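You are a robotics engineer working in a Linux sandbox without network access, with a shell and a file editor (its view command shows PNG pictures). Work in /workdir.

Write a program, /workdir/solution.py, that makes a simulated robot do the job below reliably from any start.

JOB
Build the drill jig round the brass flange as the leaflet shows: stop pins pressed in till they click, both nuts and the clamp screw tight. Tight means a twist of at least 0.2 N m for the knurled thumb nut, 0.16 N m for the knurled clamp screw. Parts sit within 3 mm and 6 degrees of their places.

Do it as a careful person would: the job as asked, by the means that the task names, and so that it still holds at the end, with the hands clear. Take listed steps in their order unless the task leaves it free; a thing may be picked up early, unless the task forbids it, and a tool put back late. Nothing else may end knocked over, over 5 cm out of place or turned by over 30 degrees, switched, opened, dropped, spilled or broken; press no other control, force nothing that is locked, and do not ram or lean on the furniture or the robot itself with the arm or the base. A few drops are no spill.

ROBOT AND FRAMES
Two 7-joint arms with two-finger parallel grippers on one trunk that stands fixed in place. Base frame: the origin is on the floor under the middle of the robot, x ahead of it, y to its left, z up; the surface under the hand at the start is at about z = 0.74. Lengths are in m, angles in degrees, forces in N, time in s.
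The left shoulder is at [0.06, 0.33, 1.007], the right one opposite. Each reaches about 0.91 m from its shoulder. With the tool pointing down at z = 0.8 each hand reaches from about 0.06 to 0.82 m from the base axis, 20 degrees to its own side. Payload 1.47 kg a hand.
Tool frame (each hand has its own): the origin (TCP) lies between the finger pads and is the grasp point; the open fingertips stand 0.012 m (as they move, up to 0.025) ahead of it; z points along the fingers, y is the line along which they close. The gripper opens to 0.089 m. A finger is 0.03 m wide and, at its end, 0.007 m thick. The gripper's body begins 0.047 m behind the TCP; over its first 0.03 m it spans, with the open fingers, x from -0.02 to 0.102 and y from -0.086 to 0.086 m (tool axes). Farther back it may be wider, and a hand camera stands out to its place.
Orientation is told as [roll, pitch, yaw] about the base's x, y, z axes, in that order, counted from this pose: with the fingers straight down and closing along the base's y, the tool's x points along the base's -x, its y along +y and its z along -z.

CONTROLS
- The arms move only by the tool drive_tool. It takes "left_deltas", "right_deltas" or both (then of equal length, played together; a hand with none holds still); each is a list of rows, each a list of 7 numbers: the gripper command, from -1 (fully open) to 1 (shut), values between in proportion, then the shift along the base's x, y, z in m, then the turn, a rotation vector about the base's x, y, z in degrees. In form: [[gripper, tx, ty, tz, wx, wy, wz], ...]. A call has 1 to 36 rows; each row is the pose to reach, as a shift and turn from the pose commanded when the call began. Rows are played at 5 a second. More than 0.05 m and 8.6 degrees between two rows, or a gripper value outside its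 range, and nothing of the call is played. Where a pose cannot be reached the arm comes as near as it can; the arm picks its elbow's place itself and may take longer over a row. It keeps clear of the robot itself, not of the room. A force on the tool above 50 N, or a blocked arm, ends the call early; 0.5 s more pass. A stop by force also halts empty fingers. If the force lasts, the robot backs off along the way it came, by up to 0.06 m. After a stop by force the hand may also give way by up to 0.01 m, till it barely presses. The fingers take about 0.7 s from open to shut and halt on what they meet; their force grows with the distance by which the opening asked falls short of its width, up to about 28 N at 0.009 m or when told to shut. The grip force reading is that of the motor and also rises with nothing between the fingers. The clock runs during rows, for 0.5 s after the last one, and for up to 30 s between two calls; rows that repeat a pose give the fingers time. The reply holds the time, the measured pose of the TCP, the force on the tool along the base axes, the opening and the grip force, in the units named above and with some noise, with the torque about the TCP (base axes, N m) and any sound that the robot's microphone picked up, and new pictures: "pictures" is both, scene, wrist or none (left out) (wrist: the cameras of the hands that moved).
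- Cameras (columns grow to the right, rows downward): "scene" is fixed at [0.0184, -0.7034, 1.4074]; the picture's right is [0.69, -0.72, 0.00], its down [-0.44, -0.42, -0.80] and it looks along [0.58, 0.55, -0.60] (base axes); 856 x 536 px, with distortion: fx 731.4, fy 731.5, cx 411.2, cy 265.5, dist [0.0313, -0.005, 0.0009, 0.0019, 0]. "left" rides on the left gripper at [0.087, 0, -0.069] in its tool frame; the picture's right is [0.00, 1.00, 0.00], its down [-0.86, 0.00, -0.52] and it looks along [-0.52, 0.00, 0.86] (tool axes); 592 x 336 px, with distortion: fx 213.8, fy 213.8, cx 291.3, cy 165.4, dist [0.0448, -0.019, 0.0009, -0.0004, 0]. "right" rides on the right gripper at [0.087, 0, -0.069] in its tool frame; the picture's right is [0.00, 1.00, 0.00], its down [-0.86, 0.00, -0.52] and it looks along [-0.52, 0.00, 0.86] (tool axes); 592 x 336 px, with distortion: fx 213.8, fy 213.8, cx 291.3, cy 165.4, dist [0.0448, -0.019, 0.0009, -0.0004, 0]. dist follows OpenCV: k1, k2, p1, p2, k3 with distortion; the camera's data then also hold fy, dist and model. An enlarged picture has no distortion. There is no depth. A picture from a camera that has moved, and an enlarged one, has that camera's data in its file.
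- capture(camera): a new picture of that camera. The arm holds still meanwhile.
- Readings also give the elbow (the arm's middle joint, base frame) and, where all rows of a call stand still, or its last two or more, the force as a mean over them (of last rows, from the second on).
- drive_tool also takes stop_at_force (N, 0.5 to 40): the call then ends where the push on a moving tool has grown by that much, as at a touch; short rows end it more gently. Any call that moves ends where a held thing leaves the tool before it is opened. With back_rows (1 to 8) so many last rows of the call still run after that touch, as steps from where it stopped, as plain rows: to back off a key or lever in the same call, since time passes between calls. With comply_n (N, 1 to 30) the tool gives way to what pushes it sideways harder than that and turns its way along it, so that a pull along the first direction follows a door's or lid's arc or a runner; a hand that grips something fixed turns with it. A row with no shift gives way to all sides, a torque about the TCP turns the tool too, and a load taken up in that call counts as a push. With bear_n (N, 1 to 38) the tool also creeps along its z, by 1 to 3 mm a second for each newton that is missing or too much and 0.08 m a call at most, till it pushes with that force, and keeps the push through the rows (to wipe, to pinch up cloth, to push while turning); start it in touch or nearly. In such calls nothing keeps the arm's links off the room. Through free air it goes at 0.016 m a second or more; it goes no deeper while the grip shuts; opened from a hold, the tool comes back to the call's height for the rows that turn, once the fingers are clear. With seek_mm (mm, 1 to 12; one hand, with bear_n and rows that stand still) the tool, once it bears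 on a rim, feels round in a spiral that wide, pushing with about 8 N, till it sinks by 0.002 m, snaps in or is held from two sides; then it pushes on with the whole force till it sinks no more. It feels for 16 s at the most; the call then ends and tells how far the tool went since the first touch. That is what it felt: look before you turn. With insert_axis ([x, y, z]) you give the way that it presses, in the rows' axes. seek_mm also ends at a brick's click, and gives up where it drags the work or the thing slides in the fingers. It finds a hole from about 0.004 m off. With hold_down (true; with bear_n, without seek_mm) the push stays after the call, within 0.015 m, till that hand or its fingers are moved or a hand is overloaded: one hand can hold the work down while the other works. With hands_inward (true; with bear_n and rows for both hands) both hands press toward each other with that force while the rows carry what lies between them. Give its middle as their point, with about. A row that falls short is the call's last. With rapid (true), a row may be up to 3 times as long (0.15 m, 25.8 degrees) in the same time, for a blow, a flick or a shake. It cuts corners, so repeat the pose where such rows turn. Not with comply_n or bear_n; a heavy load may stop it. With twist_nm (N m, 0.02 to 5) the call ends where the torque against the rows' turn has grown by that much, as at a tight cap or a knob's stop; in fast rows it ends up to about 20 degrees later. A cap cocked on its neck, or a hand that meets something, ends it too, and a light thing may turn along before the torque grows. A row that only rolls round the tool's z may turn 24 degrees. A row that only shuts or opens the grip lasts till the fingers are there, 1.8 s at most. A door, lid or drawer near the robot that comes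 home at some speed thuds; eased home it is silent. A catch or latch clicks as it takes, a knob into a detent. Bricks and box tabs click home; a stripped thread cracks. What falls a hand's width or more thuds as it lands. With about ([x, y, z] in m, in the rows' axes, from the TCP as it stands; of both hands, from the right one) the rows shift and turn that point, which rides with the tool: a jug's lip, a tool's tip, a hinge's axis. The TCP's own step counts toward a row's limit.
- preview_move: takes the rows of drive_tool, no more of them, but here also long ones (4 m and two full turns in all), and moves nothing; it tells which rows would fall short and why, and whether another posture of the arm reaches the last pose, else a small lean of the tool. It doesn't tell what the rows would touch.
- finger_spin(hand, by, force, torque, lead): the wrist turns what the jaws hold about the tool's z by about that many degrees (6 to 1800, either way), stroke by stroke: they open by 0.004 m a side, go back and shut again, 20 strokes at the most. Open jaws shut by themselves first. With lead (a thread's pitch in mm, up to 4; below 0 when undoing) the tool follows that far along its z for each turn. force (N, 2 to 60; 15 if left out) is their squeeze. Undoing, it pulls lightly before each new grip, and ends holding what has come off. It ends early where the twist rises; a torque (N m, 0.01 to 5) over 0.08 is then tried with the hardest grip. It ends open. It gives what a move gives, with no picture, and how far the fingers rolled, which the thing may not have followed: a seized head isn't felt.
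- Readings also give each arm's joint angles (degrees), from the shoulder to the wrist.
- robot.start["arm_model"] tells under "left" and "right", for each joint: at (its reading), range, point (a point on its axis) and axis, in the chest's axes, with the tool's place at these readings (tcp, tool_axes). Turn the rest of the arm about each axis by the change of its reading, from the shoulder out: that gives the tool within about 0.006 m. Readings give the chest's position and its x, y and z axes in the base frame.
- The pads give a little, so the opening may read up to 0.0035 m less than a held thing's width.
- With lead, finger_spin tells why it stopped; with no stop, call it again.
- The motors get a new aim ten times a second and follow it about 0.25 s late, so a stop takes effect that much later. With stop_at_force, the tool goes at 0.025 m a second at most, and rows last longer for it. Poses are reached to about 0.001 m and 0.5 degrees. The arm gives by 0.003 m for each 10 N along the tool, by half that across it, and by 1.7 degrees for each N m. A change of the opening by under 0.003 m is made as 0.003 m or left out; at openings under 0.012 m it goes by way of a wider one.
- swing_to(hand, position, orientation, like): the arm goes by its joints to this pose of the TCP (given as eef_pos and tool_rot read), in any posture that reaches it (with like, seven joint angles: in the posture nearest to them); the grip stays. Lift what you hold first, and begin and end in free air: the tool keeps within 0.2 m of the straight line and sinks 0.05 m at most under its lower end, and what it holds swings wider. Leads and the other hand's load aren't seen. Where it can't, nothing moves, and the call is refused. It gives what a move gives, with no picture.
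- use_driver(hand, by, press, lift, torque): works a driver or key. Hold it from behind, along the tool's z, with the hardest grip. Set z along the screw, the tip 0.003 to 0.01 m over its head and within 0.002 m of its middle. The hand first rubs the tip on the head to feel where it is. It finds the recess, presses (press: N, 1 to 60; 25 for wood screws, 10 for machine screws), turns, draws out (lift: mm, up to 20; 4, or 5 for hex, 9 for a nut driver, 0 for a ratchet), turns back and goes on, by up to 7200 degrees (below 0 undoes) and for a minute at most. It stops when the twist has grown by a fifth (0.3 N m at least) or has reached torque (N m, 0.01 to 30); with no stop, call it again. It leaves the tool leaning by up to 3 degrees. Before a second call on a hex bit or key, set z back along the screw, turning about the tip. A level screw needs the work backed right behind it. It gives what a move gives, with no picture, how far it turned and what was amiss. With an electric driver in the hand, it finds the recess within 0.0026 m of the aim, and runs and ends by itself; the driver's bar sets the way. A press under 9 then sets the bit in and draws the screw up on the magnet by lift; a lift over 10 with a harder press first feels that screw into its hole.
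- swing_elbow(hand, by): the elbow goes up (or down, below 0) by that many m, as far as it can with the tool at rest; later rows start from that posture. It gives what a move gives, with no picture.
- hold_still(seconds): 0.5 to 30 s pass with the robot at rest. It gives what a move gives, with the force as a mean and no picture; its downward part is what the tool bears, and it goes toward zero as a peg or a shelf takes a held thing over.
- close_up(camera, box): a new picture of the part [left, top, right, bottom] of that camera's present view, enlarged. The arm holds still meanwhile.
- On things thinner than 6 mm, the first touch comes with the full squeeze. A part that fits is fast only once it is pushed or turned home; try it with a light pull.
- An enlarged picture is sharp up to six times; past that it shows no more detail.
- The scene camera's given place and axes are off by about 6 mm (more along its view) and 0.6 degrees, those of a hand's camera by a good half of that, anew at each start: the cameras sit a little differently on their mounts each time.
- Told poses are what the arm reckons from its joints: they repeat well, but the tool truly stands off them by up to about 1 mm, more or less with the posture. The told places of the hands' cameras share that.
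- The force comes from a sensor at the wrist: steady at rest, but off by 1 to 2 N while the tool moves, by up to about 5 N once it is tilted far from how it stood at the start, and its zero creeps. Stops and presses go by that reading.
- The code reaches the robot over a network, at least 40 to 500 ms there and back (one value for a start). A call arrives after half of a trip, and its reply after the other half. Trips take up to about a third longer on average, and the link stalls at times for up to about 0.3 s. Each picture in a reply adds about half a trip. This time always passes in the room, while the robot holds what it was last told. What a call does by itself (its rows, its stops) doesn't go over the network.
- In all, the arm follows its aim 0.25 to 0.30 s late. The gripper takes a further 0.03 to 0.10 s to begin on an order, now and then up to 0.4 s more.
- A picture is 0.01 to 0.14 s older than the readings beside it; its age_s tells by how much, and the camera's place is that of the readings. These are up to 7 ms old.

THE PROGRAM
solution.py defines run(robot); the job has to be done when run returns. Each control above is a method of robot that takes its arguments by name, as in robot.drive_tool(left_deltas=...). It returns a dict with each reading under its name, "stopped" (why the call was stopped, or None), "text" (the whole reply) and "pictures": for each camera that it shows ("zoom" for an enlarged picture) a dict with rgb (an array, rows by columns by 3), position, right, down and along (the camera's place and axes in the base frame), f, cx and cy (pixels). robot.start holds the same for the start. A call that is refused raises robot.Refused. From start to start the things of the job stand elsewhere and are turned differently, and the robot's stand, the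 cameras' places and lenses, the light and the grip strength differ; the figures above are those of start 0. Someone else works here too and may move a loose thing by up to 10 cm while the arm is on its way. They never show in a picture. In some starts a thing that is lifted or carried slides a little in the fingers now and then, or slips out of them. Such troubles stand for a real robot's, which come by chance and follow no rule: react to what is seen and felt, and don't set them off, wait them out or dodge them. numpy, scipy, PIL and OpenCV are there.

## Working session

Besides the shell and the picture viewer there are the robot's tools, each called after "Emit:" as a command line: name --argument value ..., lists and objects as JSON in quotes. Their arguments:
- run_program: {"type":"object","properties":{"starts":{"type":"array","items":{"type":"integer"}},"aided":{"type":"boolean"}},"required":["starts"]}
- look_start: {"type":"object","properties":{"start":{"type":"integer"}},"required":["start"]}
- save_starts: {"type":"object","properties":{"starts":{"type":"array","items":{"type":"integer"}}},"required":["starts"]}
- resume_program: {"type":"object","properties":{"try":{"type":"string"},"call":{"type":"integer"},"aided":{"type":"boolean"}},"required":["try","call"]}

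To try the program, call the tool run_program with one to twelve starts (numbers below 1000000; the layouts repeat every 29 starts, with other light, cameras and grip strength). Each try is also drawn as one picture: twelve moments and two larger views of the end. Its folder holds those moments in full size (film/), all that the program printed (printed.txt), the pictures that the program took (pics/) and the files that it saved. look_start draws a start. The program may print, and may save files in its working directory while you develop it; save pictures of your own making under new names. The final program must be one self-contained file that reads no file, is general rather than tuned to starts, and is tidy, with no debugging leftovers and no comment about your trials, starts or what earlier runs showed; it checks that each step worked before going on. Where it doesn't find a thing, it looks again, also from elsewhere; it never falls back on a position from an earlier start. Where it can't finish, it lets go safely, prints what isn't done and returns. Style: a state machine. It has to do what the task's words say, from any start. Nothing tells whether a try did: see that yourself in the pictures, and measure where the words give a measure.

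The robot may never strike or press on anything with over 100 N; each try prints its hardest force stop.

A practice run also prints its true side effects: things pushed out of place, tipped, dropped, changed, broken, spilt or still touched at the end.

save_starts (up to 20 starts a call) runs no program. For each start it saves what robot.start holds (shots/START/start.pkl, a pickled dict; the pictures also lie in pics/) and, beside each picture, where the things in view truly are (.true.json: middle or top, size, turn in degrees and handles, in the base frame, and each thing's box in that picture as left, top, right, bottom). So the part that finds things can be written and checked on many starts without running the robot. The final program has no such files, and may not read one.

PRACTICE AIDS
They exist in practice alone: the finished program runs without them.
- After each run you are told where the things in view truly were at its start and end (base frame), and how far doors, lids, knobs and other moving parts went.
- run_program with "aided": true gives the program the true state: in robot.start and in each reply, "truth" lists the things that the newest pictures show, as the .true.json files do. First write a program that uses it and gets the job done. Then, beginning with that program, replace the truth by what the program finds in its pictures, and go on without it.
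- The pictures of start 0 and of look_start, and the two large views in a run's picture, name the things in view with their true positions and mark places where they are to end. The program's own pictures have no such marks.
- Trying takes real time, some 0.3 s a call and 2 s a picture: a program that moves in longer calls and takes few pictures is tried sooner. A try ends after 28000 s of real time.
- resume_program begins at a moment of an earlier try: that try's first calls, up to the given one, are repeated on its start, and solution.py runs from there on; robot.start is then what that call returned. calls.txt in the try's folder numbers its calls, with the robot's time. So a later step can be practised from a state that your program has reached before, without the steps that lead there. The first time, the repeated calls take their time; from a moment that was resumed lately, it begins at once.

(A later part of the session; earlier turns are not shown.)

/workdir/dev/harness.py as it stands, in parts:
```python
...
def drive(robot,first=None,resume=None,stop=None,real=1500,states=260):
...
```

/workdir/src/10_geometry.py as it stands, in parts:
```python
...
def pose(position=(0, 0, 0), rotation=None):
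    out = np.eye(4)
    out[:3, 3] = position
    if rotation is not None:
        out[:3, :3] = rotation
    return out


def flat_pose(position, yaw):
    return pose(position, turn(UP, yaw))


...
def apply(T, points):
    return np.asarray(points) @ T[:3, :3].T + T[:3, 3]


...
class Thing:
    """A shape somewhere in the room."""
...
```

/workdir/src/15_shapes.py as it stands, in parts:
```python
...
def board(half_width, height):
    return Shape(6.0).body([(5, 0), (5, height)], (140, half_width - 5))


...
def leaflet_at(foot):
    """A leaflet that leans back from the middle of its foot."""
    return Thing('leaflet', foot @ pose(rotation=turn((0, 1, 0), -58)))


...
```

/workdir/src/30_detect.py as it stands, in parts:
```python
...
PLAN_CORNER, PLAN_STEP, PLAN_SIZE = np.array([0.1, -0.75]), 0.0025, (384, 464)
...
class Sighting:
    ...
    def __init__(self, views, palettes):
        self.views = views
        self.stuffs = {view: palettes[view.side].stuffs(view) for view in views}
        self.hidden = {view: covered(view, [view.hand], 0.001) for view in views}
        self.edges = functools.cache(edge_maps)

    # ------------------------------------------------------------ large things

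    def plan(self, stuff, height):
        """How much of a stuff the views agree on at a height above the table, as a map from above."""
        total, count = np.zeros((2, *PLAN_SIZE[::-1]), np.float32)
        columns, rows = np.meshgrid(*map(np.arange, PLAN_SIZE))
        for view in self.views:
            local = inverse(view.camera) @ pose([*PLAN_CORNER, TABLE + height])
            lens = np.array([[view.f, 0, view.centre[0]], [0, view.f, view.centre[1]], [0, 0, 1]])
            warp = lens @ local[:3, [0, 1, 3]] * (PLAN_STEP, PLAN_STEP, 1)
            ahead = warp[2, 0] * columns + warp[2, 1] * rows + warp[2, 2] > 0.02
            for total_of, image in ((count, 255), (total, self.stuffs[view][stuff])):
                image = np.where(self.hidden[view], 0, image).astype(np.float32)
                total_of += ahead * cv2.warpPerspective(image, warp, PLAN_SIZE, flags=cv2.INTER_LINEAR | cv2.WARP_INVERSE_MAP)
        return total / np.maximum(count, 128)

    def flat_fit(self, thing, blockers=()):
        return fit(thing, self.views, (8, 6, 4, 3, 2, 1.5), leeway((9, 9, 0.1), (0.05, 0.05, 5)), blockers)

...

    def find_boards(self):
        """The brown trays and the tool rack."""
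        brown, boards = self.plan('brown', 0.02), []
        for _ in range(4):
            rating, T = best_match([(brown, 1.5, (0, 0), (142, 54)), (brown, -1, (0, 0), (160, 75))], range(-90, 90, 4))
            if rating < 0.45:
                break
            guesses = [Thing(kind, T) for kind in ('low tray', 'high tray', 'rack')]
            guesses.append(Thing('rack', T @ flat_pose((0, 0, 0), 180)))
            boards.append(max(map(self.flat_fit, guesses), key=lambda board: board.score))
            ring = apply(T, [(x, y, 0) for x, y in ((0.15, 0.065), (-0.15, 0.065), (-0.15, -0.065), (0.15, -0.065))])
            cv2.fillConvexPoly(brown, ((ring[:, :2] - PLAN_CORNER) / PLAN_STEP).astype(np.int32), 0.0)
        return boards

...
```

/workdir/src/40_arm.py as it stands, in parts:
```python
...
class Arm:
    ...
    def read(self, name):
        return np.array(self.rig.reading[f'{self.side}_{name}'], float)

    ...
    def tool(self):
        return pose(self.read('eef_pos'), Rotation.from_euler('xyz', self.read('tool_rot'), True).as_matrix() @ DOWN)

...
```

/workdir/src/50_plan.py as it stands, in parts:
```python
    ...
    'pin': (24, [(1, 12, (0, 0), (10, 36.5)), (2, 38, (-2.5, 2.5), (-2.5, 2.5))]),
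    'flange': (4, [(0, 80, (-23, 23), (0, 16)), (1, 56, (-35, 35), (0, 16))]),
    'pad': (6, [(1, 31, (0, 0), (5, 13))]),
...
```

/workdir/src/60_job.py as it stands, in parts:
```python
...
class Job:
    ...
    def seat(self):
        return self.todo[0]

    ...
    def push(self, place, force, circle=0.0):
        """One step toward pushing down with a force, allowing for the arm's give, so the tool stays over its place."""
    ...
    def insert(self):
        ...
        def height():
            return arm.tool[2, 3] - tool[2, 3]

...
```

```bash
cd /workdir && cat src/60_job.py; cat dev/lib.py dev/harness.py dev/res.sh dev/oracle0.py dev/t_big.py dev/survey1.py
```

```text
# ---------------------------------------------------------------- the job

class Seat:
    """A part's place: on which fitted thing, where on it in mm, and how far above it the part first engages."""

    def __init__(self, name, kind, on, at, entry):
        self.name, self.kind, self.on = name, kind, on
        self.T, self.entry = pose(np.array(at) * MM), entry * MM


SEATS = [
    *(Seat(f'rest bar {k + 1}', 'bar', 'base', (0, y, 14), 4) for k, y in enumerate((19.55, -19.55))),
    Seat('spigot', 'spigot', 'base', (0, 0, 8), 10),
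    *(Seat(f'stop pin {k + 1}', 'pin', 'base', (x, 34.9, 8), 10) for k, x in enumerate((20, -20))),
    Seat('flange', 'flange', 'base', (0, 0, 30), 16),
    Seat('clamp pad', 'pad', 'flange', (0, 0, 11), 5),
    *(Seat(f'pillar {k + 1}', 'pillar', 'base', (x, 0, 18), 62) for k, x in enumerate((66, -66))),
    Seat('bush plate', 'plate', 'base', (0, 0, 58), 22),
    *(Seat(f'washer {k + 1}', 'washer', 'base', (x, 0, 68), 12) for k, x in enumerate((66, -66))),
    *(Seat(f'thumb nut {k + 1}', 'nut', 'base', (x, 0, 72), 8) for k, x in enumerate((66, -66))),
    *(Seat(f'drill bush {k + 1}', 'bush', 'bush plate', (x, y, -8), 18)
      for k, (x, y) in enumerate(itertools.product((26, -26), (13, -13)))),
    Seat('clamp screw', 'screw', 'bush plate', (0, 0, -3), 13),
]
PARKED = {'left': facing_down((0.30, 0.30, 0.98), 175), 'right': facing_down((0.32, -0.45, 0.98), 165)}
FINE = (1.5, 1, 0.6, 0.4)
GIVE_DOWN, GIVE_OUT, GIVE_ACROSS = 0.6 * MM, 0.25 * MM, 0.5 * MM


def between_pads(load, grip):
    """A held part's pose in the tool, set square and midway between the pads."""
    closing = load.T[:3, :3] @ grip.T[:3, 1]
    T = nudged(load.T, np.concatenate([np.zeros(3), np.cross(closing, Y_AXIS)]), load.middle)
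    return load.at(shifted(T, (0, -load.middle[1], 0)))


class Job:
    """The state machine. Each state is a method that returns the next one."""

    def __init__(self, robot):
        self.rig = Rig(robot)
        self.left, self.right = self.rig.left, self.rig.right
        self.base, self.fixtures, self.loose = None, [], []
        self.fitted = {}
        self.todo, self.errand, self.setbacks = list(SEATS), None, 0

    # ------------------------------------------------------------ what is known

    @property
    def seat(self):
        return self.todo[0]

    def part_of_jig(self, name):
        return self.base if name == 'base' else self.fitted[name].at(self.base.T @ self.fitted[name].T)

    @property
    def jig(self):
        return [self.part_of_jig(name) for name in ['base', *self.fitted]]

    @property
    def seat_pose(self):
        return self.part_of_jig(self.seat.on).T @ self.seat.T

    def obstacles(self, but=None):
        return self.jig + self.fixtures + [part for part in self.loose if part is not but]

    def other(self, arm):
        return self.left if arm is self.right else self.right

    # ------------------------------------------------------------ moves

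    def swing_home(self, arm):
        home = PARKED[arm.side]
        self.rig.call('swing_to', hand=arm.side, position=home[:3, 3].tolist(), like=arm.chain.solve(home).tolist(),
                      orientation=Rotation.from_matrix(home[:3, :3] @ DOWN).as_euler('xyz', True).tolist())
        arm.forget_aim()

    def travel(self, arm, goal, opening=None):
        if opening is not None:
            arm.asked = opening
        obstacles = self.obstacles() if self.base else []
        rows = route(arm, goal, obstacles, max(arm.opening, arm.asked))
        if not arm.can_drive(rows):
            raise Trouble(f'the {arm.side} arm would not get there')
        self.expect(arm, arm.drive(rows + [goal]))

    def park(self, arm):
        if np.linalg.norm(arm.aim[:3, 3] - PARKED[arm.side][:3, 3]) > 0.02:
            self.travel(arm, PARKED[arm.side])

    def expect(self, arm, stopped=None):
        """Raises if a move was cut short or the hand has lost its load."""
        if arm.load and arm.opening < arm.pinch.width - 0.005:
            raise Trouble(f'the {arm.load.kind} has slipped from the fingers')
        if stopped:
            raise Trouble(f'the {arm.side} hand was stopped: {stopped}')

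    def take(self, arm, part, grip, views=(), blockers=()):
        """Goes in from the standoff and closes on the part."""
        tool = part.T @ grip.T
        arm.asked = grip.opening
        self.expect(arm, arm.drive(between(arm.aim, backed(tool, 0.04), 0.02) + [backed(tool, 0.04)] * 2))
        self.expect(arm, arm.drive(between(arm.aim, tool, 0.005), stop_at_force=5))
        if views:
            views = [*views, arm.zoom(part.skin, 0.006)]
            seen = fit(part, views, FINE, leeway(2, 2), blockers)
            log('stereo', departure(seen.T, part.T, seen.shape), seen.score, view=views[-1], things=[seen])
            part = seen
        arm.grip(SHUT)
        if not -0.004 < arm.opening - grip.width < 0.002:
            raise Trouble(f'the fingers have not closed on the {part.kind} as they should')
        arm.load, arm.pinch = between_pads(part.at(inverse(arm.tool) @ part.T), grip), grip

    def let_go(self, arm, play=0.007):
        arm.grip(min(FULL_OPENING, arm.opening + play))
        arm.load = None

    def push(self, place, force, circle=0.0):
        """One step toward pushing down with a force, allowing for the arm's give, so the tool stays over its place."""
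        arm = self.right
        felt, out = arm.force - self.tare, unit([*(place[:2] - arm.chain.shoulder[:2]), 0])
        more = float(np.clip(force - felt[2], -40, 7))
        astray = (arm.tool[:3, 3] - place - GIVE_ACROSS * felt) * (1, 1, 0)
        goal = shifted(arm.aim, -more * (GIVE_DOWN * UP + GIVE_OUT * out) - 0.8 * astray)
        rows = between(arm.aim, goal, 0.002)
        if circle:
            rows += [shifted(goal, circle * turn(UP, degrees)[0]) for degrees in range(0, 400, 50)]
        self.expect(arm, arm.drive(rows + [goal], free=False))

    def ease_off(self, place):
        arm = self.right
        arm.drive(between(arm.aim, pose([*place[:2], arm.tool[2, 3]], arm.aim[:3, :3]), 0.004), free=False)

    # ------------------------------------------------------------ looks

    def look_at_load(self, arm, view):
        held = arm.held
        belief = leeway((0.3, 0.15, 2.5), (0.3, 3, 0.3), frame(arm.tool[:3, 1], UP)[:, [1, 2, 0]])
        seen = fit(held, [view], (3, 2, *FINE), belief)
        log('load', held.kind, departure(seen.T, held.T, held.shape), seen.score, view=view, things=[seen])
        arm.load = between_pads(seen.at(inverse(arm.tool) @ seen.T), arm.pinch)

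    def look_at_jig(self, views, blockers=()):
        """Measures the base anew, and the part on which the next one sits."""
        jig = self.jig
        seen = fit(self.base, views, (3, 2, *FINE), leeway((2, 2, 0.3), (0.05, 0.05, 2)), [*jig[1:], *blockers])
        log('base', departure(seen.T, self.base.T, seen.shape), seen.score, view=views[-1], things=[seen, *jig[1:]])
        self.base = seen
        if self.seat.on != 'base':
            holder = self.part_of_jig(self.seat.on)
            others = [self.part_of_jig(name) for name in self.fitted if name != self.seat.on]
            seen = fit(holder, views, FINE, leeway((0.5, 0.5, 0.2), (0.1, 0.1, 1)), [*others, *blockers])
            log('holder', departure(seen.T, holder.T, seen.shape), seen.score)
            self.fitted[self.seat.on] = seen.at(inverse(self.base.T) @ seen.T)

    # ------------------------------------------------------------ states

    def choose(self):
        """Picks the part for the next seat and the way to bring it on."""
        if not self.todo:
            return self.finish
        parts = [part for part in self.loose if part.kind == self.seat.kind]
        for planner in (direct_errand, giving_errand, relay_errand):
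            errands = [(planner(self.rig, part, self.obstacles(part)), part) for part in parts]
            errands = [entry for entry in errands if entry[0]]
            if errands:
                self.errand, self.wanted = min(errands, key=lambda entry: entry[0].cost)
                log(planner.__name__, self.seat.name, self.errand.arm.side, self.errand.cost, self.wanted.middle)
                return self.fetch
        raise Trouble(f'no way to take a {self.seat.kind}')

    def fetch(self):
        arm, part, grip = self.errand.arm, self.errand.part, self.errand.grip
        self.park(self.other(arm))
        self.travel(arm, backed(part.T @ grip.T, STANDOFF), max(grip.opening, min(FULL_OPENING, grip.width + 0.04)))
        view = arm.zoom(part.skin, 0.01)
        seen = fit(part, [view], (4, 3, 2, *FINE), leeway((4, 4, 0.3), (0.5, 0.5, 8)), self.obstacles(self.wanted))
        log('part', departure(seen.T, part.T, seen.shape), seen.score, view=view, things=[seen])
        self.take(arm, seen, grip)
        self.loose.remove(self.wanted)
        self.expect(arm, arm.slide(raised(arm.aim, 0.025), 0.006))
        return self.set_down if self.errand.spot is not None else self.hand_over if self.errand.taking else self.bring

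    def set_down(self):
        arm = self.errand.arm
        self.travel(arm, raised(self.errand.spot @ inverse(arm.load.T), 0.04))
        self.look_at_load(arm, arm.zoom(arm.held.skin, 0.01))
        tool = self.errand.spot @ inverse(arm.load.T)
        self.expect(arm, arm.slide(raised(tool, 0.008)))
        arm.slide(raised(tool, -0.002), 0.002, stop_at_force=2.5, free=False)
        self.expect(arm)
        self.loose.append(resting(arm.held, arm.held.middle[:2], TABLE, 0))
        self.let_go(arm, 0.012)
        self.expect(arm, arm.slide(backed(arm.aim, 0.04)))
        return self.choose

    def hand_over(self):
        giver, taker, grip = self.left, self.right, self.errand.taking
        self.travel(giver, self.errand.meeting @ inverse(giver.load.T))
        self.travel(taker, backed(giver.held.T @ grip.T, STANDOFF), grip.width + 0.03)
        view = taker.zoom(giver.held.skin, 0.012)
        seen = fit(giver.held, [view], (4, 3, 2, *FINE), leeway(2, 3), [giver.hand])
        log('given', departure(seen.T, giver.held.T, seen.shape), seen.score, view=view, things=[seen])
        self.take(taker, seen, grip, [view], [giver.hand])
        self.let_go(giver, 0.012)
        self.expect(giver, giver.slide(backed(giver.aim, 0.05)))
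        self.park(giver)
        self.expect(taker)
        return self.bring

    def seated_tool(self):
        """The pose of the tool that puts its load in the seat."""
        seat, load = self.seat_pose, self.right.load
        if load.shape.round:
            seat = pose(seat[:3, 3], frame(seat[:3, 2], self.heading @ load.T[:3, 0]))
        elif (self.heading @ load.T[:3, 0]) @ seat[:3, 0] < 0:
            seat = seat @ flat_pose((0, 0, 0), 180)
        return seat @ inverse(load.T)

    def bring(self):
        """Chooses how the hand is to stand at the seat, and lines the part up over it."""
        arm, choices = self.right, []
        for yaw in range(0, 360, 15):
            self.heading = facing_down((0, 0, 0), yaw_of(self.base.T) + yaw)[:3, :3]
            tool = self.seated_tool()
            cost = strain(arm, tool)
            if cost is not None:
                hand = hand_at(raised(tool, 0.003), min(FULL_OPENING, arm.pinch.width + 0.007))
                choices.append((cost + 4 - gap(hand.skin, self.obstacles(), 0.004) / MM, yaw, self.heading))
        self.heading = min(choices, key=lambda choice: choice[:2])[2]
        for clearance in (0.025, 0.006):
            tool = raised(self.seated_tool(), self.seat.entry + clearance)
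            if clearance > 0.01:
                self.travel(arm, tool)
            else:
                self.expect(arm, arm.drive(between(arm.aim, tool, 0.008) + [tool]))
            views = [arm.zoom(np.vstack([arm.held.skin, raised(arm.held.T, -clearance)[:3, 3]]), 0.008)]
            self.look_at_load(arm, views[0])
            self.look_at_jig(views + [arm.zoom(self.base.skin)], [arm.held])
        return self.insert

    def insert(self):
        arm, tool = self.right, self.seated_tool()
        self.expect(arm, arm.drive([raised(tool, self.seat.entry + 0.004), raised(tool, self.seat.entry + 0.002)]))
        self.tare = arm.force
        if self.seat.kind in ('nut', 'screw'):
            return self.start_thread
        depth = 0.004 if self.seat.kind == 'pin' else 0.0

        def height():
            return arm.tool[2, 3] - tool[2, 3]

        for attempt in range(4):
            rows = between(arm.aim, raised(arm.aim, -0.006), 0.0015)
            rows += between(rows[-1], raised(tool, 0.003), 0.005) if rows[-1][2, 3] > tool[2, 3] + 0.004 else []
            rows += between(rows[-1], raised(tool, -0.003), 0.0015)
            arm.drive(rows, stop_at_force=3, free=False)
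            self.expect(arm)
            log('down', height(), arm.force - self.tare, (arm.tool[:3, 3] - tool[:3, 3]))
            if height() < depth + 0.0012:
                break
            before = height()
            self.push(tool[:3, 3], 4, circle=0.001 + 0.0005 * attempt)
            log('wiggled', height(), arm.force - self.tare, (arm.tool[:3, 3] - tool[:3, 3]))
            self.ease_off(tool[:3, 3] if height() > before - 0.001 else arm.tool[:3, 3])
        if self.seat.kind == 'pin':
            for force in (7, 13, 15):
                self.push(tool[:3, 3], force)
                log('pushed', height(), arm.force - self.tare, (arm.tool[:3, 3] - tool[:3, 3]))
            self.ease_off(arm.tool[:3, 3])
        self.placed = arm.held
        self.let_go(arm)
        self.expect(arm, arm.slide(raised(arm.aim, 0.03), 0.008))
        return self.press if self.seat.kind == 'pin' else self.check

    def press(self):
        """Presses a stop pin home with the shut fingertips."""
        arm = self.right
        top = apply(self.seat_pose, (0, 0, SHAPES['pin'].high[2]))
        tool = pose(top + fingertip(0) * UP, self.heading)
        arm.grip(SHUT)
        self.expect(arm, arm.slide(raised(tool, self.seat.entry + 0.002)))
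        self.tare = arm.force
        arm.slide(raised(tool, -0.002), 0.0015, stop_at_force=2.5, free=False)
        for _ in range(9):
            self.push(tool[:3, 3], 42)
            log('pressed', arm.force - self.tare, (arm.tool[:3, 3] - tool[:3, 3]), 'snap' in self.rig.reading['text'])
            if 'snap' in self.rig.reading['text']:
                break
        self.ease_off(tool[:3, 3])
        self.expect(arm, arm.slide(raised(arm.aim, 0.015)))
        return self.check

    def start_thread(self):
        raise Trouble('thread')

    def check(self):
        """Looks whether the part sits in its seat."""
        arm = self.right
        top = self.seat_pose[2, 3] + SHAPES[self.seat.kind].high[2]
        arm.asked = FULL_OPENING
        self.expect(arm, arm.drive(between(arm.aim, raised(arm.aim, top + 0.07 - arm.aim[2, 3]), 0.02) + [raised(arm.aim, top + 0.07 - arm.aim[2, 3])] * 2))
        expected = self.placed.at(pose(self.seat_pose[:3, 3], frame(UP, self.placed.T[:3, 0])))
        view = arm.zoom(expected.skin, 0.02)
        seen = fit(expected, [view], (3, 2, *FINE), leeway((0.5, 0.5, 2), (1, 1, 3)), self.jig)
        log('seated', departure(seen.T, expected.T, seen.shape), seen.score, view=view, things=[seen])
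        self.fitted[self.seat.name] = expected.at(inverse(self.base.T) @ pose([*seen.T[:2, 3], expected.T[2, 3]], frame(UP, seen.T[:3, 0])))
        self.todo.pop(0)
        return self.choose

    def finish(self):
        self.park(self.right)
        return None
# loads the production modules into one namespace, plus offline helpers
import os,sys,glob,time
os.environ.setdefault('OMP_NUM_THREADS','1');os.environ.setdefault('OPENBLAS_NUM_THREADS','1')
sys.path.insert(0,'/workdir/dev')
for _f in sorted(glob.glob('/workdir/src/*.py')): exec(compile(open(_f).read(),_f,'exec'))
from load import loadpic,zooms,truth
from PIL import Image
np.set_printoptions(precision=3,suppress=True,linewidth=170)
TOLD={'right':pose([0.08642,0.00057,-0.0689],np.array([[0,1,0],[-0.85598,0,-0.51702],[-0.51702,0,0.85598]]).T),'left':pose([0.08635,-0.00075,-0.06872],np.array([[0,1,0],[-0.85598,0,-0.51702],[-0.51702,0,0.85598]]).T)}
def offview(p,corr,side,w=0.089):
    v=View(p,corr,side,None);v.hand=hand_at(v.told@inverse(TOLD[side]),w);return v
def survey(s):
    run=os.path.basename([d for d in glob.glob(f'/workdir/runs/01[0-9]_start{s}')+glob.glob(f'/workdir/runs/sv_start{s}') if len(glob.glob(d+'/pics/*_zoom.png'))==32][-1])
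    corr={'left':np.eye(4),'right':np.eye(4)}
    sides=['right']*8+['left']*8+['right']*12+['left']*4
    return [offview(p,corr,sd) for p,sd in zip(zooms(run),sides)],corr
def overlay(v,things,s=1,blockers=(),box=None,col=(0,255,0),gamma=1):
    im=(255*(v.rgb[:335]/255.)**gamma).astype(np.uint8)
    im=cv2.resize(im,None,fx=s,fy=s,interpolation=cv2.INTER_CUBIC if s>=1 else cv2.INTER_AREA)
    for t in things:
        for u in v.outline(t,[b for b in blockers if b is not t])[1]: cv2.circle(im,tuple(np.round(((u+.5)*s-.5)*16).astype(int).tolist()),8,col,-1,cv2.LINE_AA,4)
    return im
def sheet(ims,f='/workdir/tmp/a.png',cols=3):
    ims=list(ims);h=max(i.shape[0] for i in ims);w=max(i.shape[1] for i in ims)
    ims=[np.pad(i,((0,h-i.shape[0]),(0,w-i.shape[1]),(0,0))) for i in ims]
    while len(ims)%cols: ims.append(ims[0]*0)
    Image.fromarray(np.vstack([np.hstack(ims[i:i+cols]) for i in range(0,len(ims),cols)])).save(f)
def cs(c): return np.r_[c[:3,3]*1000,np.degrees(rotvec(c[:3,:3]))].round(2)
def calibrated(s):
    import pickle
    V,corr=survey(s);f=f'/workdir/tmp/cal/{s}.pkl'
    if not os.path.exists(f):
        b=[t for t in truth(s) if t['name']=='jig base'][0];R=[6,5,4,3,2,1.5,1,0.7]
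        base=calibrate(Thing('base',flat_pose([*b['centre'][:2],0.74],b['yaw'])),V[24:28],R,True);l=calibrate(base,V[28:30],R,False)
        os.makedirs('/workdir/tmp/cal',exist_ok=True);pickle.dump((base.T,dict(corr),base.score,l.score),open(f,'wb'))
    T,c,*sc=pickle.load(open(f,'rb'));corr.update(c);return V,Thing('base',T,score=sc[0])
def mosaic(V,z=0.75,x=(0.25,0.97),y=(0.33,-0.67),step=0.001):
    X,Y=np.meshgrid(np.arange(*x,step),np.arange(*y,-step));P=np.stack([X,Y,0*X+z],-1)
    out=np.zeros(X.shape+(3,),np.uint8);best=np.zeros(X.shape)+9
    for v in V:
        uv=v.project(P).astype(np.float32);d=np.linalg.norm(P-v.camera[:3,3],axis=2);m=v.holds(uv,1)&(d<best)
        out[m]=cv2.remap(v.rgb,uv,None,1)[m];best[m]=d[m]
    return out
# runs the production modules with logging; state is pickled at each state change so that runs can be resumed
import lib
from lib import *
import pickle,traceback
class Dev:
    n=0;job=None
def fmt(a):
    if isinstance(a,np.ndarray):
        if a.shape==(6,): return str(np.r_[a[:3]*1000,np.degrees(a[3:])].round(1).tolist())
        if np.abs(a).max()<0.03: return str((a*1000).round(1).tolist())+'mm'
        return str(a.round(4 if np.abs(a).max()<1.3 and a.shape==(3,) and a[2]>0.7 else 2).tolist())
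    if isinstance(a,(float,np.floating)): return '%.1fmm'%(a*1000) if abs(a)<0.08 else '%.2f'%a
    return str(a)
def log(*a,view=None,things=()):
    tag=''
    if view is not None:
        tag='o%03d'%Dev.n;Image.fromarray(overlay(view,things,blockers=things,gamma=0.7)).save(tag+'.jpg',quality=90);Dev.n+=1
    print('  ',*[fmt(x) for x in a],tag)
lib.log=log
class Spy:
    def __init__(s,robot): s.r=robot;s.start=robot.start;s.Refused=robot.Refused;s.t0=time.time();s.limit=3600;s.n=0;s.f=open('moves.txt','w',buffering=1)
    def __getattr__(s,name):
        def f(**k):
            if time.time()-s.t0>s.limit: raise KeyboardInterrupt('guard')
            r=getattr(s.r,name)(**k);s.n+=1
            h='left' if 'left_deltas' in k or k.get('hand')=='left' or k.get('camera')=='left' else 'right'
            extra=[l for l in r['text'].split('\n') if not l.startswith(('left_','right_','chest','clock','left joints','right joints'))]
            if name=='close_up': s.f.write(f'{s.n} close_up {h}\n');return r
            s.f.write(f"{s.n} {name} {h} {len(k.get(h+'_deltas',[]))} { {a:b for a,b in k.items() if 'deltas' not in a and a not in('pictures','like')} } "+(' '.join(str(r[h+x]) for x in('_eef_pos','_tool_rot','_ft_force','_moment','_gripper_width','_joint angles'))+f" t={r['clock']}" if 'clock' in r and h+'_eef_pos' in r else '')+f' {extra}\n')
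            if any('heard' in l for l in extra): print('   !',s.n,[l for l in extra if 'heard' in l])
            return r
        return f
def drive(robot,first=None,resume=None,stop=None,real=1500,states=260):
    sys.stdout=open('log.txt','w',buffering=1)
    spy=Spy(robot);spy.limit=real+200
    if resume:
        job,name,spy.n=pickle.load(open(resume,'rb'));job.rig.robot=spy;state=getattr(job,name)
    else:
        job=lib.Job(spy);state=first(job) if first else job.survey
    os.makedirs('st',exist_ok=True)
    t0=time.time();seen={}
    try:
        while state:
            key=(len(job.todo),state.__name__);seen[key]=seen.get(key,0)+1;states-=1
            if time.time()-t0>real or states<0 or seen[key]>6: print('GUARD');break
            print(state.__name__,spy.n,'t=%.0f'%job.rig.reading['clock'],job.todo[0].name if job.todo else '')
            job.rig.robot=None;rd=job.rig.reading;job.rig.reading={k:v for k,v in rd.items() if k!='pictures'}
            pickle.dump((job,state.__name__,spy.n),open(f'st/{spy.n}.pkl','wb'));job.rig.robot=spy
            if stop and stop(job,state): break
            state=job.step(state) if hasattr(job,'step') else state()
    except BaseException: traceback.print_exc(file=sys.stdout)
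    print('end',spy.n,'cpu %.0f real %.0f'%(time.process_time(),time.time()-t0))
    return job
#!/bin/bash
# usage: res.sh run N  -> writes a solution.py that resumes from runs/run/st/N.pkl
cat > /workdir/solution.py <<F
import sys; sys.path.insert(0,'/workdir/dev')
from oracle0 import *
def run(robot):
    drive(robot,resume='/workdir/runs/$1/st/$2.pkl'$3)
F
from harness import *
from ex import lying
def box(c,half,h,yaw=0): return Thing('fixture',flat_pose([*c,0.74],yaw),Shape().block((0,0),half,0,h).packed())
def first(job):
    job.swing_home(job.left);job.swing_home(job.right);R,L=job.right,job.left
    base=Thing('base',flat_pose([0.545,-0.233,0.74],-90));V=[]
    for y in(75,150,225,300):
        job.travel(R,facing_down([0.545,-0.233,0.885],y));V.append(R.zoom(base.skin,0.01))
    base=calibrate(base,V,[6,5,4,3,2,1.5,1,0.7],True);job.park(R);V=[]
    for y in(30,70):
        job.travel(L,facing_down([0.46,-0.1,0.93],y));V.append(L.zoom(base.skin,0.01))
    calibrate(base,V,[6,5,4,3,2,1.5,1,0.7],False);job.base=base
    U=lambda k,x,y,z=0.74,yaw=0:Thing(k,flat_pose([x,y,z],yaw))
    job.loose=[U('bar',.579,.038,yaw=-175),U('bar',.656,-.119,yaw=-62),U('pillar',.611,-.039,.758),U('pillar',.413,-.077),U('washer',.496,-.388,.772),U('washer',.494,-.448,.772),
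      lying([.735,-.128,.752],-90,'spigot'),U('flange',.493,-.065,.758,-23),U('pad',.523,.065),stood_on(lying([.647,-.341,.749],90,'bush',80),.74),U('bush',.39,-.201),U('bush',.64,-.509),U('bush',.461,-.294),U('plate',.712,-.237,.756,-100),
      lying([.44,-.145,.746],158,'pin'),lying([.697,.079,.746],36,'pin'),U('nut',.553,-.389,.7634),U('nut',.551,-.449,.7634),stood_on(lying([0.68,-0.497,0.754],-45,'screw',68.4),.74)]
    job.fixtures=[box((.609,-.42),(146,60),18,-1),box((.615,-.032),(145,60),18),box((.712,-.237),(60,22),16,-100),box((.84,-.30),(50,205),60),box((.615,.162),(145,50),90),box((.615,.31),(145,65),60)]
    return job.choose
import lib
from lib import *
import pickle
for s in map(int,sys.argv[1:]):
    V,b=calibrated(s);V=V[:24];P={k:Palette([v for v in V if v.side==k]) for k in('left','right')}
    corr=V[0].corrections;keep=dict(corr);corr.update(left=np.eye(4),right=np.eye(4))
    t=time.time();S=Sighting(V,P);B=S.find_base();corr.update(keep);L=S.find_leaflet();bo=S.find_boards();pl=S.find_plate(L)
    tp=[t for t in truth(s) if t['name']=='bush plate'][0]
    print(s,'base',(1e3*(B.middle-b.middle))[:2].round(),round(wrapped(yaw_of(B.T)-yaw_of(b.T)),1),'leaf',[(l.T[:2,3].round(3).tolist(),round(yaw_of(l.T))) for l in L],[(x.kind[:4],x.T[:2,3].round(3).tolist(),round(yaw_of(x.T)),round(float(x.score),2)) for x in bo],'plate',(1e3*(pl.middle-tp['centre'])).round(),round(pl.score,2),round(time.time()-t))
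    pickle.dump(([(x.kind,x.T) for x in L+bo],pl.T),open(f'/workdir/tmp/cal/fx{s}.pkl','wb'))
import sys; sys.path.insert(0,'/workdir/dev')
from x import *
def run(robot):
    sys.stdout=open('log.txt','w',buffering=1)
    x=X(robot)
    def tiles(h):
        for v in(0,108):
            for u in(98,292): x.call('close_up',camera=h,box=[u,v,u+197,v+112])
    x.go('right',[0.42,-0.45,1.05],rpy(0,0,0),hold=1);tiles('right')
    x.go('right',[0.69,-0.45,1.05],rpy(0,0,0),hold=1);tiles('right')
    x.go('left',[0.67,0.10,1.05],rpy(0,0,0),hold=1);tiles('left')
    x.go('left',[0.42,0.10,1.05],rpy(0,0,0),hold=1);tiles('left')
    x.go('left',[0.3,0.3,1.05])
    x.go('right',[0.68,-0.18,1.05],rpy(0,0,0),hold=1);tiles('right')
    x.go('right',[0.42,-0.18,1.05],rpy(0,0,0),hold=1);tiles('right')
    tr=robot.start['truth']
    b=[t for t in tr if t['name']=='jig base'][0]
    B=np.array([*b['centre'][:2],0.758])
    for yaw in(15,105,195,285):
        x.go('right',B+[0,0,0.125],rpy(0,0,yaw),hold=2); x.show('right')
        x.zoom('right',B+[0,0,0.01],1.6)
    x.go('right',[0.3,-0.42,1.0],rpy(0,0,150))
    d=B[:2]-[0.06,0.33];az=np.degrees(np.arctan2(d[1],d[0]));D=np.linalg.norm(d);P=np.array([*(B[:2]-d/D*max(0.12,D-0.66)),0.93])
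    for yaw in(az+35,az-45):
        x.go('left',P,rpy(0,0,yaw),hold=2); x.show('left')
        x.zoom('left',B+[0,0,0.01],2.4)
    for box in([100,150,297,262],[285,150,482,262]): x.call('close_up',camera='left',box=box)
    x.show('left');print(robot.preview_move(left_deltas=[[-1,0,0,-0.05,0,0,0],[-1,0.3,0,-0.05,0,0,0],[-1,0,0,0,0,0,170],[-1,0,0,0,0,0,0]]))
```

View /workdir/start0/pics/000_scene.png

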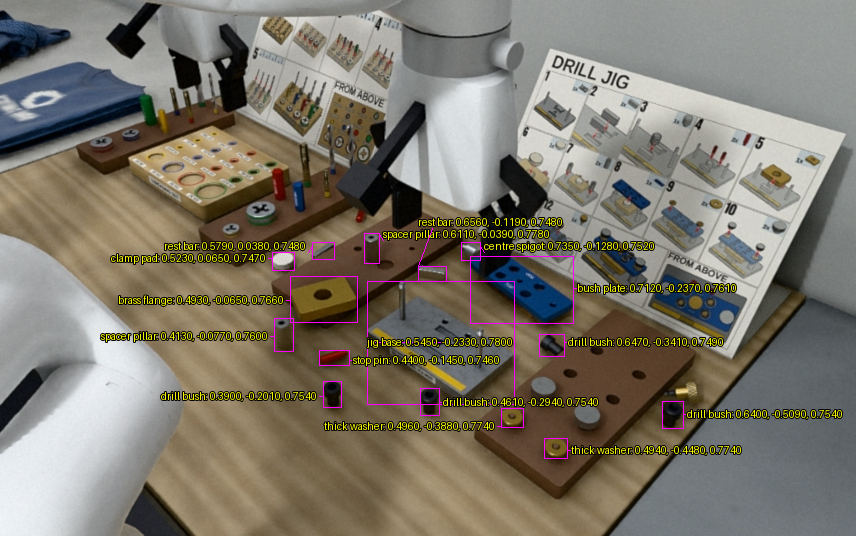

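View /workdir/tmp/cal/m0.png

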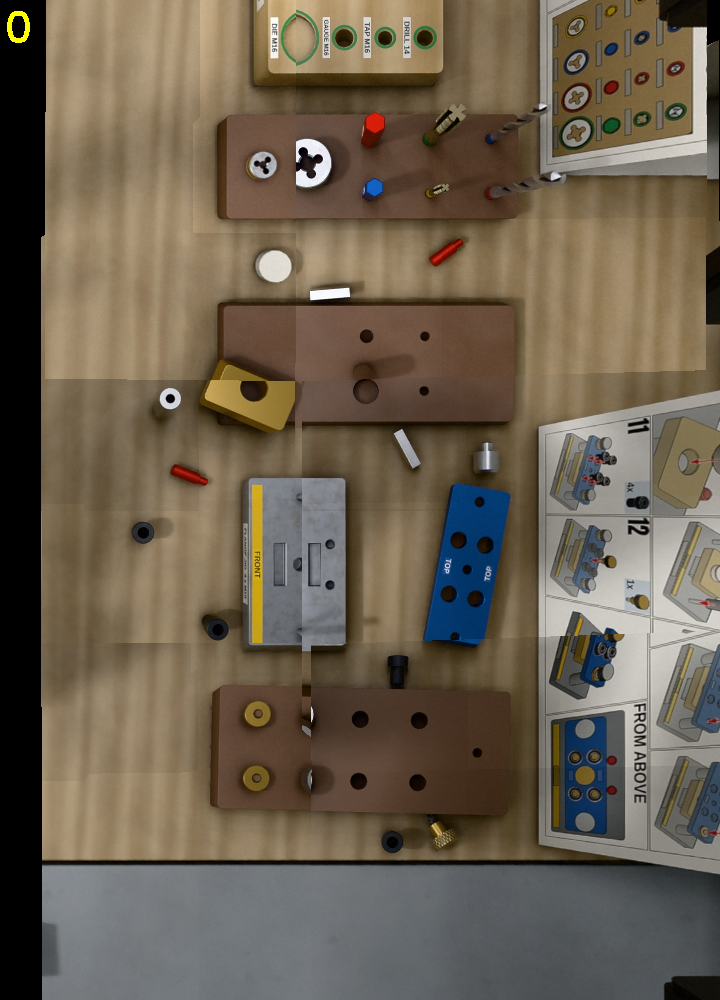

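```bash
cd /workdir && python - <<'E'
import re
p='src/50_plan.py';s=open(p).read()
s=s.replace("'flange': (4, [","'flange': (6.5, [")
open(p,'w').write(s)
p='src/60_job.py';s=open(p).read()
s=s.replace("self.push(tool[:3, 3], 4, circle=0.001 + 0.0005 * attempt)","self.push(tool[:3, 3], 5, circle=0.0016 + 0.0004 * attempt)")
s=s.replace("""            if height() < depth + 0.0012:
                break
""","""            if height() < 0.0012 or depth and attempt and height() < self.seat.entry - 0.0025:
                break
""")
open(p,'w').write(s)
p='src/30_detect.py';s=open(p).read()
old=s[s.index("            guesses = [Thing(kind, T) for kind in ('low tray'"):s.index("            ring = apply(T,")]
new='''            boards.append(self.identify_board(T))
'''
s=s.replace(old,new)
s=s.replace('''    def find_boards(self):''','''    def share(self, stuff, T, at, half, height):
        """How much of a rectangle, given in mm in a frame on the table, shows a stuff at a height."""
        grid = np.array(list(itertools.product(*(np.linspace(a - h, a + h, 15) for a, h in zip(at, half)), [0])))
        u, v = np.clip((apply(T, grid * MM)[:, :2] - PLAN_CORNER) / PLAN_STEP, 0, np.array(PLAN_SIZE) - 1).astype(int).T
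        return self.plan(stuff, height)[v, u].mean()

    def identify_board(self, T):
        """The rack is told from a tray by its red and blue gauges, and its near end by its dies."""
        ends = [T, T @ flat_pose((0, 0, 0), 180)]
        T = max(ends, key=lambda end: self.share('steel', end, (-55, 0), (15, 15), 0.042))
        gauges = min(self.share(stuff, T, (3, y), (18, 12), 0.07) for stuff, y in (('red', 26), ('blue', -26)))
        kinds = ['rack'] if gauges > 0.03 else ['low tray', 'high tray']
        return max((self.flat_fit(Thing(kind, T @ pose((x * MM, 0, 0)))) for kind in kinds for x in (-12, 0, 12)),
                   key=lambda board: board.score)

    def find_boards(self):''')
s=s.replace("        self.edges = functools.cache(edge_maps)\n","        self.edges, self.plan = functools.cache(edge_maps), functools.cache(self.draw_plan)\n")
s=s.replace("    def plan(self, stuff, height):","    def draw_plan(self, stuff, height):")
s=s.replace("brown, boards = self.plan('brown', 0.02), []","brown, boards = self.plan('brown', 0.02).copy(), []")
open(p,'w').write(s)
E
cat > solution.py <<'F'
import sys; sys.path.insert(0,'/workdir/dev')
from oracle0 import *
def patch(job):
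    job.fixtures=[Thing('high tray',flat_pose([.609,-.42,.74],-1)),Thing('low tray',flat_pose([.615,-.032,.74],0)),Thing('rest',flat_pose([.712,-.237,.756],-100)),leaflet_at(flat_pose([.79,-.30,.74],0)),Thing('rack',flat_pose([.615,.162,.74],0))]
def run(robot):
    drive(robot,resume='/workdir/runs/017_start0/st/215.pkl',patch=patch,real=2400)
F
sed -i 's/def drive(robot,first=None,resume=None,stop=None,real=1500,states=260):/def drive(robot,first=None,resume=None,stop=None,real=1500,states=260,patch=None):/; s/job.rig.robot=spy;state=getattr(job,name)/job.rig.robot=spy;state=getattr(job,name)\n        if patch: state=patch(job) or state/' dev/harness.py
sed -i "s/print(s,'base'/print(s,'base'/" dev/t_big.py
(python dev/t_big.py $(seq 0 28) > tmp/big.txt 2>&1 &) ; sleep 45; cat tmp/big.txt
```

```text
(no output)
```

Emit:
resume_program --try "017_start0" --call 215

```text
start 0: the program ran to its end; ended at 348 s after 10 calls; force stops 0; side effects: jig pin is still touched; picture: runs/020_start0/film.png
truly, at the start (base frame, m): jig base middle [0.545, -0.233, 0.78], turned -90.0 degrees; rest bar middle [0.579, 0.038, 0.748], turned -175.0 degrees; spacer pillar middle [0.611, -0.039, 0.778], turned -87.0 degrees; thick washer middle [0.496, -0.388, 0.774], turned -91.0 degrees; rest bar middle [0.656, -0.119, 0.748], turned -62.0 degrees; spacer pillar middle [0.413, -0.077, 0.76], turned 79.0 degrees; thick washer middle [0.494, -0.448, 0.774], turned -91.0 degrees; centre spigot middle [0.735, -0.128, 0.752], turned 180.0 degrees; brass flange middle [0.493, -0.065, 0.766], turned -23.0 degrees; clamp pad middle [0.523, 0.065, 0.747], turned -178.0 degrees; drill bush middle [0.647, -0.341, 0.749], turned 31.0 degrees; drill bush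 middle [0.39, -0.201, 0.754], turned 39.0 degrees; drill bush middle [0.64, -0.509, 0.754], turned -85.0 degrees; drill bush middle [0.461, -0.294, 0.754], turned 20.0 degrees; bush plate middle [0.712, -0.237, 0.761], turned -100.0 degrees; stop pin middle [0.44, -0.145, 0.746], turned -22.0 degrees
truly, at the end (base frame, m): jig base middle [0.545, -0.233, 0.78], turned -90.0 degrees; spacer pillar middle [0.611, -0.039, 0.778], turned -87.0 degrees; spacer pillar middle [0.413, -0.077, 0.76], turned 79.0 degrees; thick washer middle [0.494, -0.448, 0.774], turned -91.0 degrees; brass flange middle [0.493, -0.065, 0.766], turned -23.0 degrees; clamp pad middle [0.523, 0.065, 0.747], turned -178.0 degrees; drill bush middle [0.647, -0.341, 0.749], turned 31.0 degrees; drill bush middle [0.39, -0.201, 0.754], turned 39.0 degrees; drill bush middle [0.64, -0.509, 0.754], turned -85.0 degrees; drill bush middle [0.461, -0.294, 0.754], turned 20.0 degrees; bush plate middle [0.712, -0.237, 0.761], turned -100.0 degrees; stop pin middle [0.697, 0.079, 0.77], turned 136.0 degrees; knurled thumb nut middle [0.553, -0.389, 0.773], turned -91.0 degrees; knurled thumb nut middle [0.551, -0.449, 0.773], turned -91.0 degrees; knurled clamp screw middle [0.687, -0.499, 0.75], turned 122.0 degrees; tool board middle [0.615, 0.162, 0.753], turned -90.0 degrees
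```

```bash
cd /workdir && cat runs/020_start0/log.txt; tail -n 12 runs/020_start0/moves.txt | cut -c1-330; cat tmp/big.txt
```

```text
choose 215 t=332 stop pin 2
   giving_errand stop pin 2 left 6.82 [0.697, 0.079, 0.746] 
fetch 215 t=332 stop pin 2
   part [-0.5, -0.8, -0.3, -0.5, 0.7, -0.4] 0.49 o000
hand_over 224 t=348 stop pin 2
Traceback (most recent call last):
  File "/workdir/dev/harness.py", line 51, in drive
    state=job.step(state) if hasattr(job,'step') else state()
                                                      ~~~~~^^
  File "/workdir/src/60_job.py", line 200, in hand_over
    self.travel(giver, self.errand.meeting @ inverse(giver.load.T))
    ~~~~~~~~~~~^^^^^^^^^^^^^^^^^^^^^^^^^^^^^^^^^^^^^^^^^^^^^^^^^^^^
  File "/workdir/src/60_job.py", line 85, in travel
    raise Trouble(f'the {arm.side} arm would not get there')
lib.Trouble: the left arm would not get there
end 225 cpu 1 real 24
216 preview_move right 8 {}  ['every row is in reach']
217 drive_tool right 9 {} [0.3196, -0.45, 0.9792] [0.2, 0.1, 164.6] [0.0, 0.3, -0.2] [-0.05, -0.02, 0.0] 0.0889 [-40.1, -39.0, 12.7, 147.8, 8.3, 70.6, -17.5] t=335.8 []
218 preview_move left 20 {}  ['every row is in reach']
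219 drive_tool left 21 {} [0.6858, 0.071, 0.8275] [0.4, -0.2, 36.0] [0.6, 0.2, 0.4] [-0.03, 0.08, -0.01] 0.0515 [-8.5, 69.1, 66.0, 61.3, -60.1, 81.0, -98.1] t=340.9 []
220 close_up left
221 drive_tool left 4 {} [0.686, 0.0707, 0.8071] [-0.2, 0.7, 35.5] [0.5, 0.1, 0.1] [0.0, 0.06, -0.01] 0.0256 [-8.9, 70.7, 65.3, 62.0, -60.1, 78.8, -98.8] t=342.7 []
222 drive_tool left 9 {'stop_at_force': 5} [0.6854, 0.0708, 0.7671] [-0.2, 0.7, 35.5] [0.5, 0.3, 0.4] [-0.03, 0.05, 0.0] 0.0256 [-9.2, 74.3, 64.7, 63.0, -63.1, 75.8, -97.8] t=345.2 []
223 drive_tool left 1 {} [0.6854, 0.0711, 0.7675] [0.0, 0.8, 35.5] [0.3, 0.0, 1.1] [0.0, 0.03, 0.0] 0.0115 [-9.0, 74.4, 64.6, 62.6, -62.9, 76.1, -97.9] t=346.3 []
224 drive_tool left 5 {} [0.6853, 0.0704, 0.7916] [0.1, 0.8, 35.6] [0.7, -0.1, 0.0] [0.02, 0.07, 0.0] 0.0115 [-9.0, 72.2, 65.2, 62.2, -61.4, 78.0, -98.3] t=348.0 []
225 preview_move left 33 {}  ['left hand would fall short: row 27, 28, 29, 30, 31, 32, 33 (row 27: joint 7 at its end (1 is at the shoulder); short by 0.003 m and 56.0 degrees; another posture of the arm reaches the last pose)']
0 base [ 3. -0.] -0.1 leaf [([0.792, -0.3], 0)] [('high', [0.609, -0.421], -1, 0.82), ('low ', [0.615, -0.031], -1, 0.34), ('rack', [0.615, 0.162], 0, 0.6)] plate [-0.  0.  0.] 0.69 6
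1 base [-4.  2.] 0.0 leaf [([0.805, -0.265], 0)] [('high', [0.615, -0.483], 0, 0.64), ('low ', [0.617, -0.086], 3, 0.26), ('rack', [0.614, 0.112], 0, 0.62)] plate [-1. -0.  0.] 0.55 6
2 base [-1. -1.] -0.0 leaf [([0.792, -0.262], -2)] [('low ', [0.615, -0.083], 180, 0.78), ('high', [0.617, -0.479], 1, 0.82), ('rack', [0.615, 0.112], 0, 0.7)] plate [ 1. -0. -0.] 0.7 6
3 base [-1.  6.] -0.3 leaf [([0.792, -0.233], 0)] [('high', [0.611, -0.439], 1, 0.67), ('low ', [0.615, -0.033], 0, 0.66), ('rack', [0.615, 0.162], 0, 0.61)] plate [0. 1. 1.] 0.64 6
4 base [0. 0.] -0.1 leaf [([0.848, -0.2], 0)] [('high', [0.667, -0.385], 0, 0.66), ('rack', [0.665, 0.212], 0, 0.59), ('low ', [0.669, 0.027], -2, 0.42)] plate [ 0. -2. -0.] 0.45 5
5 base [-1.  3.] 0.3 leaf [([0.842, -0.182], 0)] [('low ', [0.677, -0.388], -2, 0.41), ('rack', [0.665, 0.212], 0, 0.53), ('low ', [0.664, 0.018], 0, 0.55)] plate [-3.  0.  0.] 0.54 6
6 base [-2.  3.] 0.2 leaf [([0.792, -0.182], 0)] [('low ', [0.615, 0.018], 0, 0.57), ('high', [0.606, -0.402], 0, 0.65), ('rack', [0.615, 0.213], 0, 0.71)] plate [ 0.  0. -0.] 0.58 6
7 base [-3. -5.] -0.1 leaf [([0.792, -0.188], 0)] [('high', [0.614, -0.383], 0, 0.77), ('rack', [0.615, 0.212], 0, 0.73), ('low ', [0.614, 0.016], 0, 0.65)] plate [-1. -0. -0.] 0.5 6
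8 base [-1.  3.] 0.1 leaf [([0.845, -0.182], 0)] [('high', [0.668, -0.394], 1, 0.8), ('low ', [0.667, 0.014], -178, 0.68), ('rack', [0.664, 0.212], 0, 0.65)] plate [ 0.  1. -0.] 0.59 5
9 base [-1. -2.] -0.1 leaf [([0.845, -0.182], 0)] [('high', [0.679, -0.396], -2, 0.8), ('low ', [0.666, 0.017], 0, 0.73), ('rack', [0.665, 0.212], 0, 0.76)] plate [ 0. -1. -0.] 0.61 5
10 base [-3.  3.] 0.3 leaf [([0.801, -0.158], -2)] [('high', [0.619, -0.375], 3, 0.56), ('rack', [0.617, 0.21], 0, 0.59), ('low ', [0.621, 0.003], -2, 0.5)] plate [-0. -0.  0.] 0.54 5
11 base [ 3. -3.] -0.2 leaf [([0.795, -0.235], 0)] [('high', [0.593, -0.444], -1, 0.56), ('rack', [0.614, 0.162], 0, 0.57), ('low ', [0.615, -0.034], 0, 0.61)] plate [ 1. -1.  0.] 0.49 5
12 base [-0. -0.] 0.0 leaf [([0.843, -0.232], -2)] [('high', [0.665, -0.432], 0, 0.76), ('low ', [0.665, -0.032], 0, 0.75), ('rack', [0.665, 0.162], 0, 0.63)] plate [-0.  1.  0.] 0.67 5
13 base [ 0. -0.] -0.1 leaf [([0.902, -0.233], 0)] [('high', [0.726, -0.36], 6, 0.23), ('rack', [0.715, 0.211], 0, 0.73), ('low ', [0.716, 0.016], 0, 0.59)] plate [ 1. -1. -0.] 0.53 5
14 base [ 0. -1.] -0.1 leaf [([0.8, -0.245], 0)] [('high', [0.615, -0.482], 0, 0.63), ('low ', [0.615, -0.084], -2, 0.32), ('rack', [0.615, 0.112], 0, 0.66)] plate [-1.  1. -0.] 0.62 5
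15 base [-2.  1.] -0.7 leaf [([0.842, -0.238], 0)] [('high', [0.664, -0.382], 0, 0.82), ('low ', [0.674, 0.008], 0, 0.66), ('rack', [0.664, 0.212], 0, 0.72)] plate [-2. -0.  0.] 0.62 6
16 base [3. 2.] -0.3 leaf [([0.853, -0.155], -2)] [('high', [0.665, -0.384], 1, 0.39), ('rack', [0.664, 0.212], 0, 0.8), ('low ', [0.665, 0.017], 0, 0.79)] plate [-1. -0.  0.] 0.71 6
17 base [ 3. -6.] 0.0 leaf [([0.85, -0.205], 0)] [('high', [0.681, -0.405], -2, 0.35), ('low ', [0.577, 0.011], -2, 0.7), ('rack', [0.665, 0.212], 0, 0.62)] plate [-0. -1. -0.] 0.77 7
18 base [ 5. -1.] -0.1 leaf [([0.8, -0.292], 0)] [('high', [0.617, -0.481], 0, 0.6), ('low ', [0.629, -0.076], -179, 0.44), ('rack', [0.616, 0.114], 0, 0.61)] plate [ 2.  1. -0.] 0.42 7
19 base [-2. -5.] -0.8 leaf [([0.792, -0.215], 0)] [('high', [0.615, -0.433], 0, 0.52), ('low ', [0.615, -0.033], 0, 0.5), ('rack', [0.614, 0.162], 0, 0.55)] plate [-0.  1. -0.] 0.53 7
20 base [-1.  3.] -0.2 leaf [([0.795, -0.185], 0)] [('high', [0.621, -0.389], -1, 0.78), ('rack', [0.614, 0.213], 0, 0.72), ('low ', [0.614, 0.018], 0, 0.57)] plate [-1.  2.  0.] 0.63 5
21 base [-5.  2.] -0.1 leaf [([0.795, -0.233], 0)] [('high', [0.615, -0.432], 0, 0.66), ('low ', [0.615, -0.032], 0, 0.54), ('rack', [0.615, 0.163], 0, 0.51)] plate [0. 1. 0.] 0.58 6
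22 base [1. 1.] 0.0 leaf [([0.792, -0.235], 0)] [('low ', [0.615, -0.033], 0, 0.78), ('high', [0.609, -0.411], 0, 0.58), ('rack', [0.615, 0.162], 0, 0.66)] plate [ 1. -1. -0.] 0.61 6
23 base [-2.  3.] -1.4 leaf [([0.845, -0.182], 0)] [('low ', [0.665, 0.017], 0, 0.73), ('high', [0.657, -0.395], -1, 0.63), ('rack', [0.664, 0.213], 0, 0.82)] plate [0. 0. 0.] 0.54 7
24 base [ 2. -1.] 0.1 leaf [([0.792, -0.233], 0)] [('low ', [0.629, -0.036], 180, 0.72), ('high', [0.529, -0.426], -1, 0.82), ('rack', [0.615, 0.163], 0, 0.6)] plate [0. 0. 0.] 0.64 6
25 base [2. 4.] 0.5 leaf [([0.852, -0.245], 0)] [('high', [0.665, -0.433], 0, 0.49), ('low ', [0.666, -0.033], 0, 0.58), ('rack', [0.666, 0.162], 0, 0.59)] plate [-1. -0. -0.] 0.54 5
26 base [ 3. -2.] 0.1 leaf [([0.845, -0.182], 0)] [('low ', [0.667, -0.002], -3, 0.6), ('high', [0.666, -0.381], 0, 0.85), ('rack', [0.665, 0.213], 0, 0.66)] plate [1. 2. 0.] 0.56 5
27 base [5. 0.] 0.2 leaf [([0.795, -0.233], 0)] [('high', [0.623, -0.43], -1, 0.53), ('low ', [0.616, -0.033], 0, 0.48), ('rack', [0.618, 0.163], 0, 0.48)] plate [ 1.  1. -0.] 0.44 7
28 base [-0.  1.] -0.3 leaf [([0.792, -0.18], 0)] [('high', [0.626, -0.392], 2, 0.72), ('rack', [0.615, 0.212], 0, 0.69), ('low ', [0.613, 0.018], 0, 0.66)] plate [-1.  2. -0.] 0.53 6
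```

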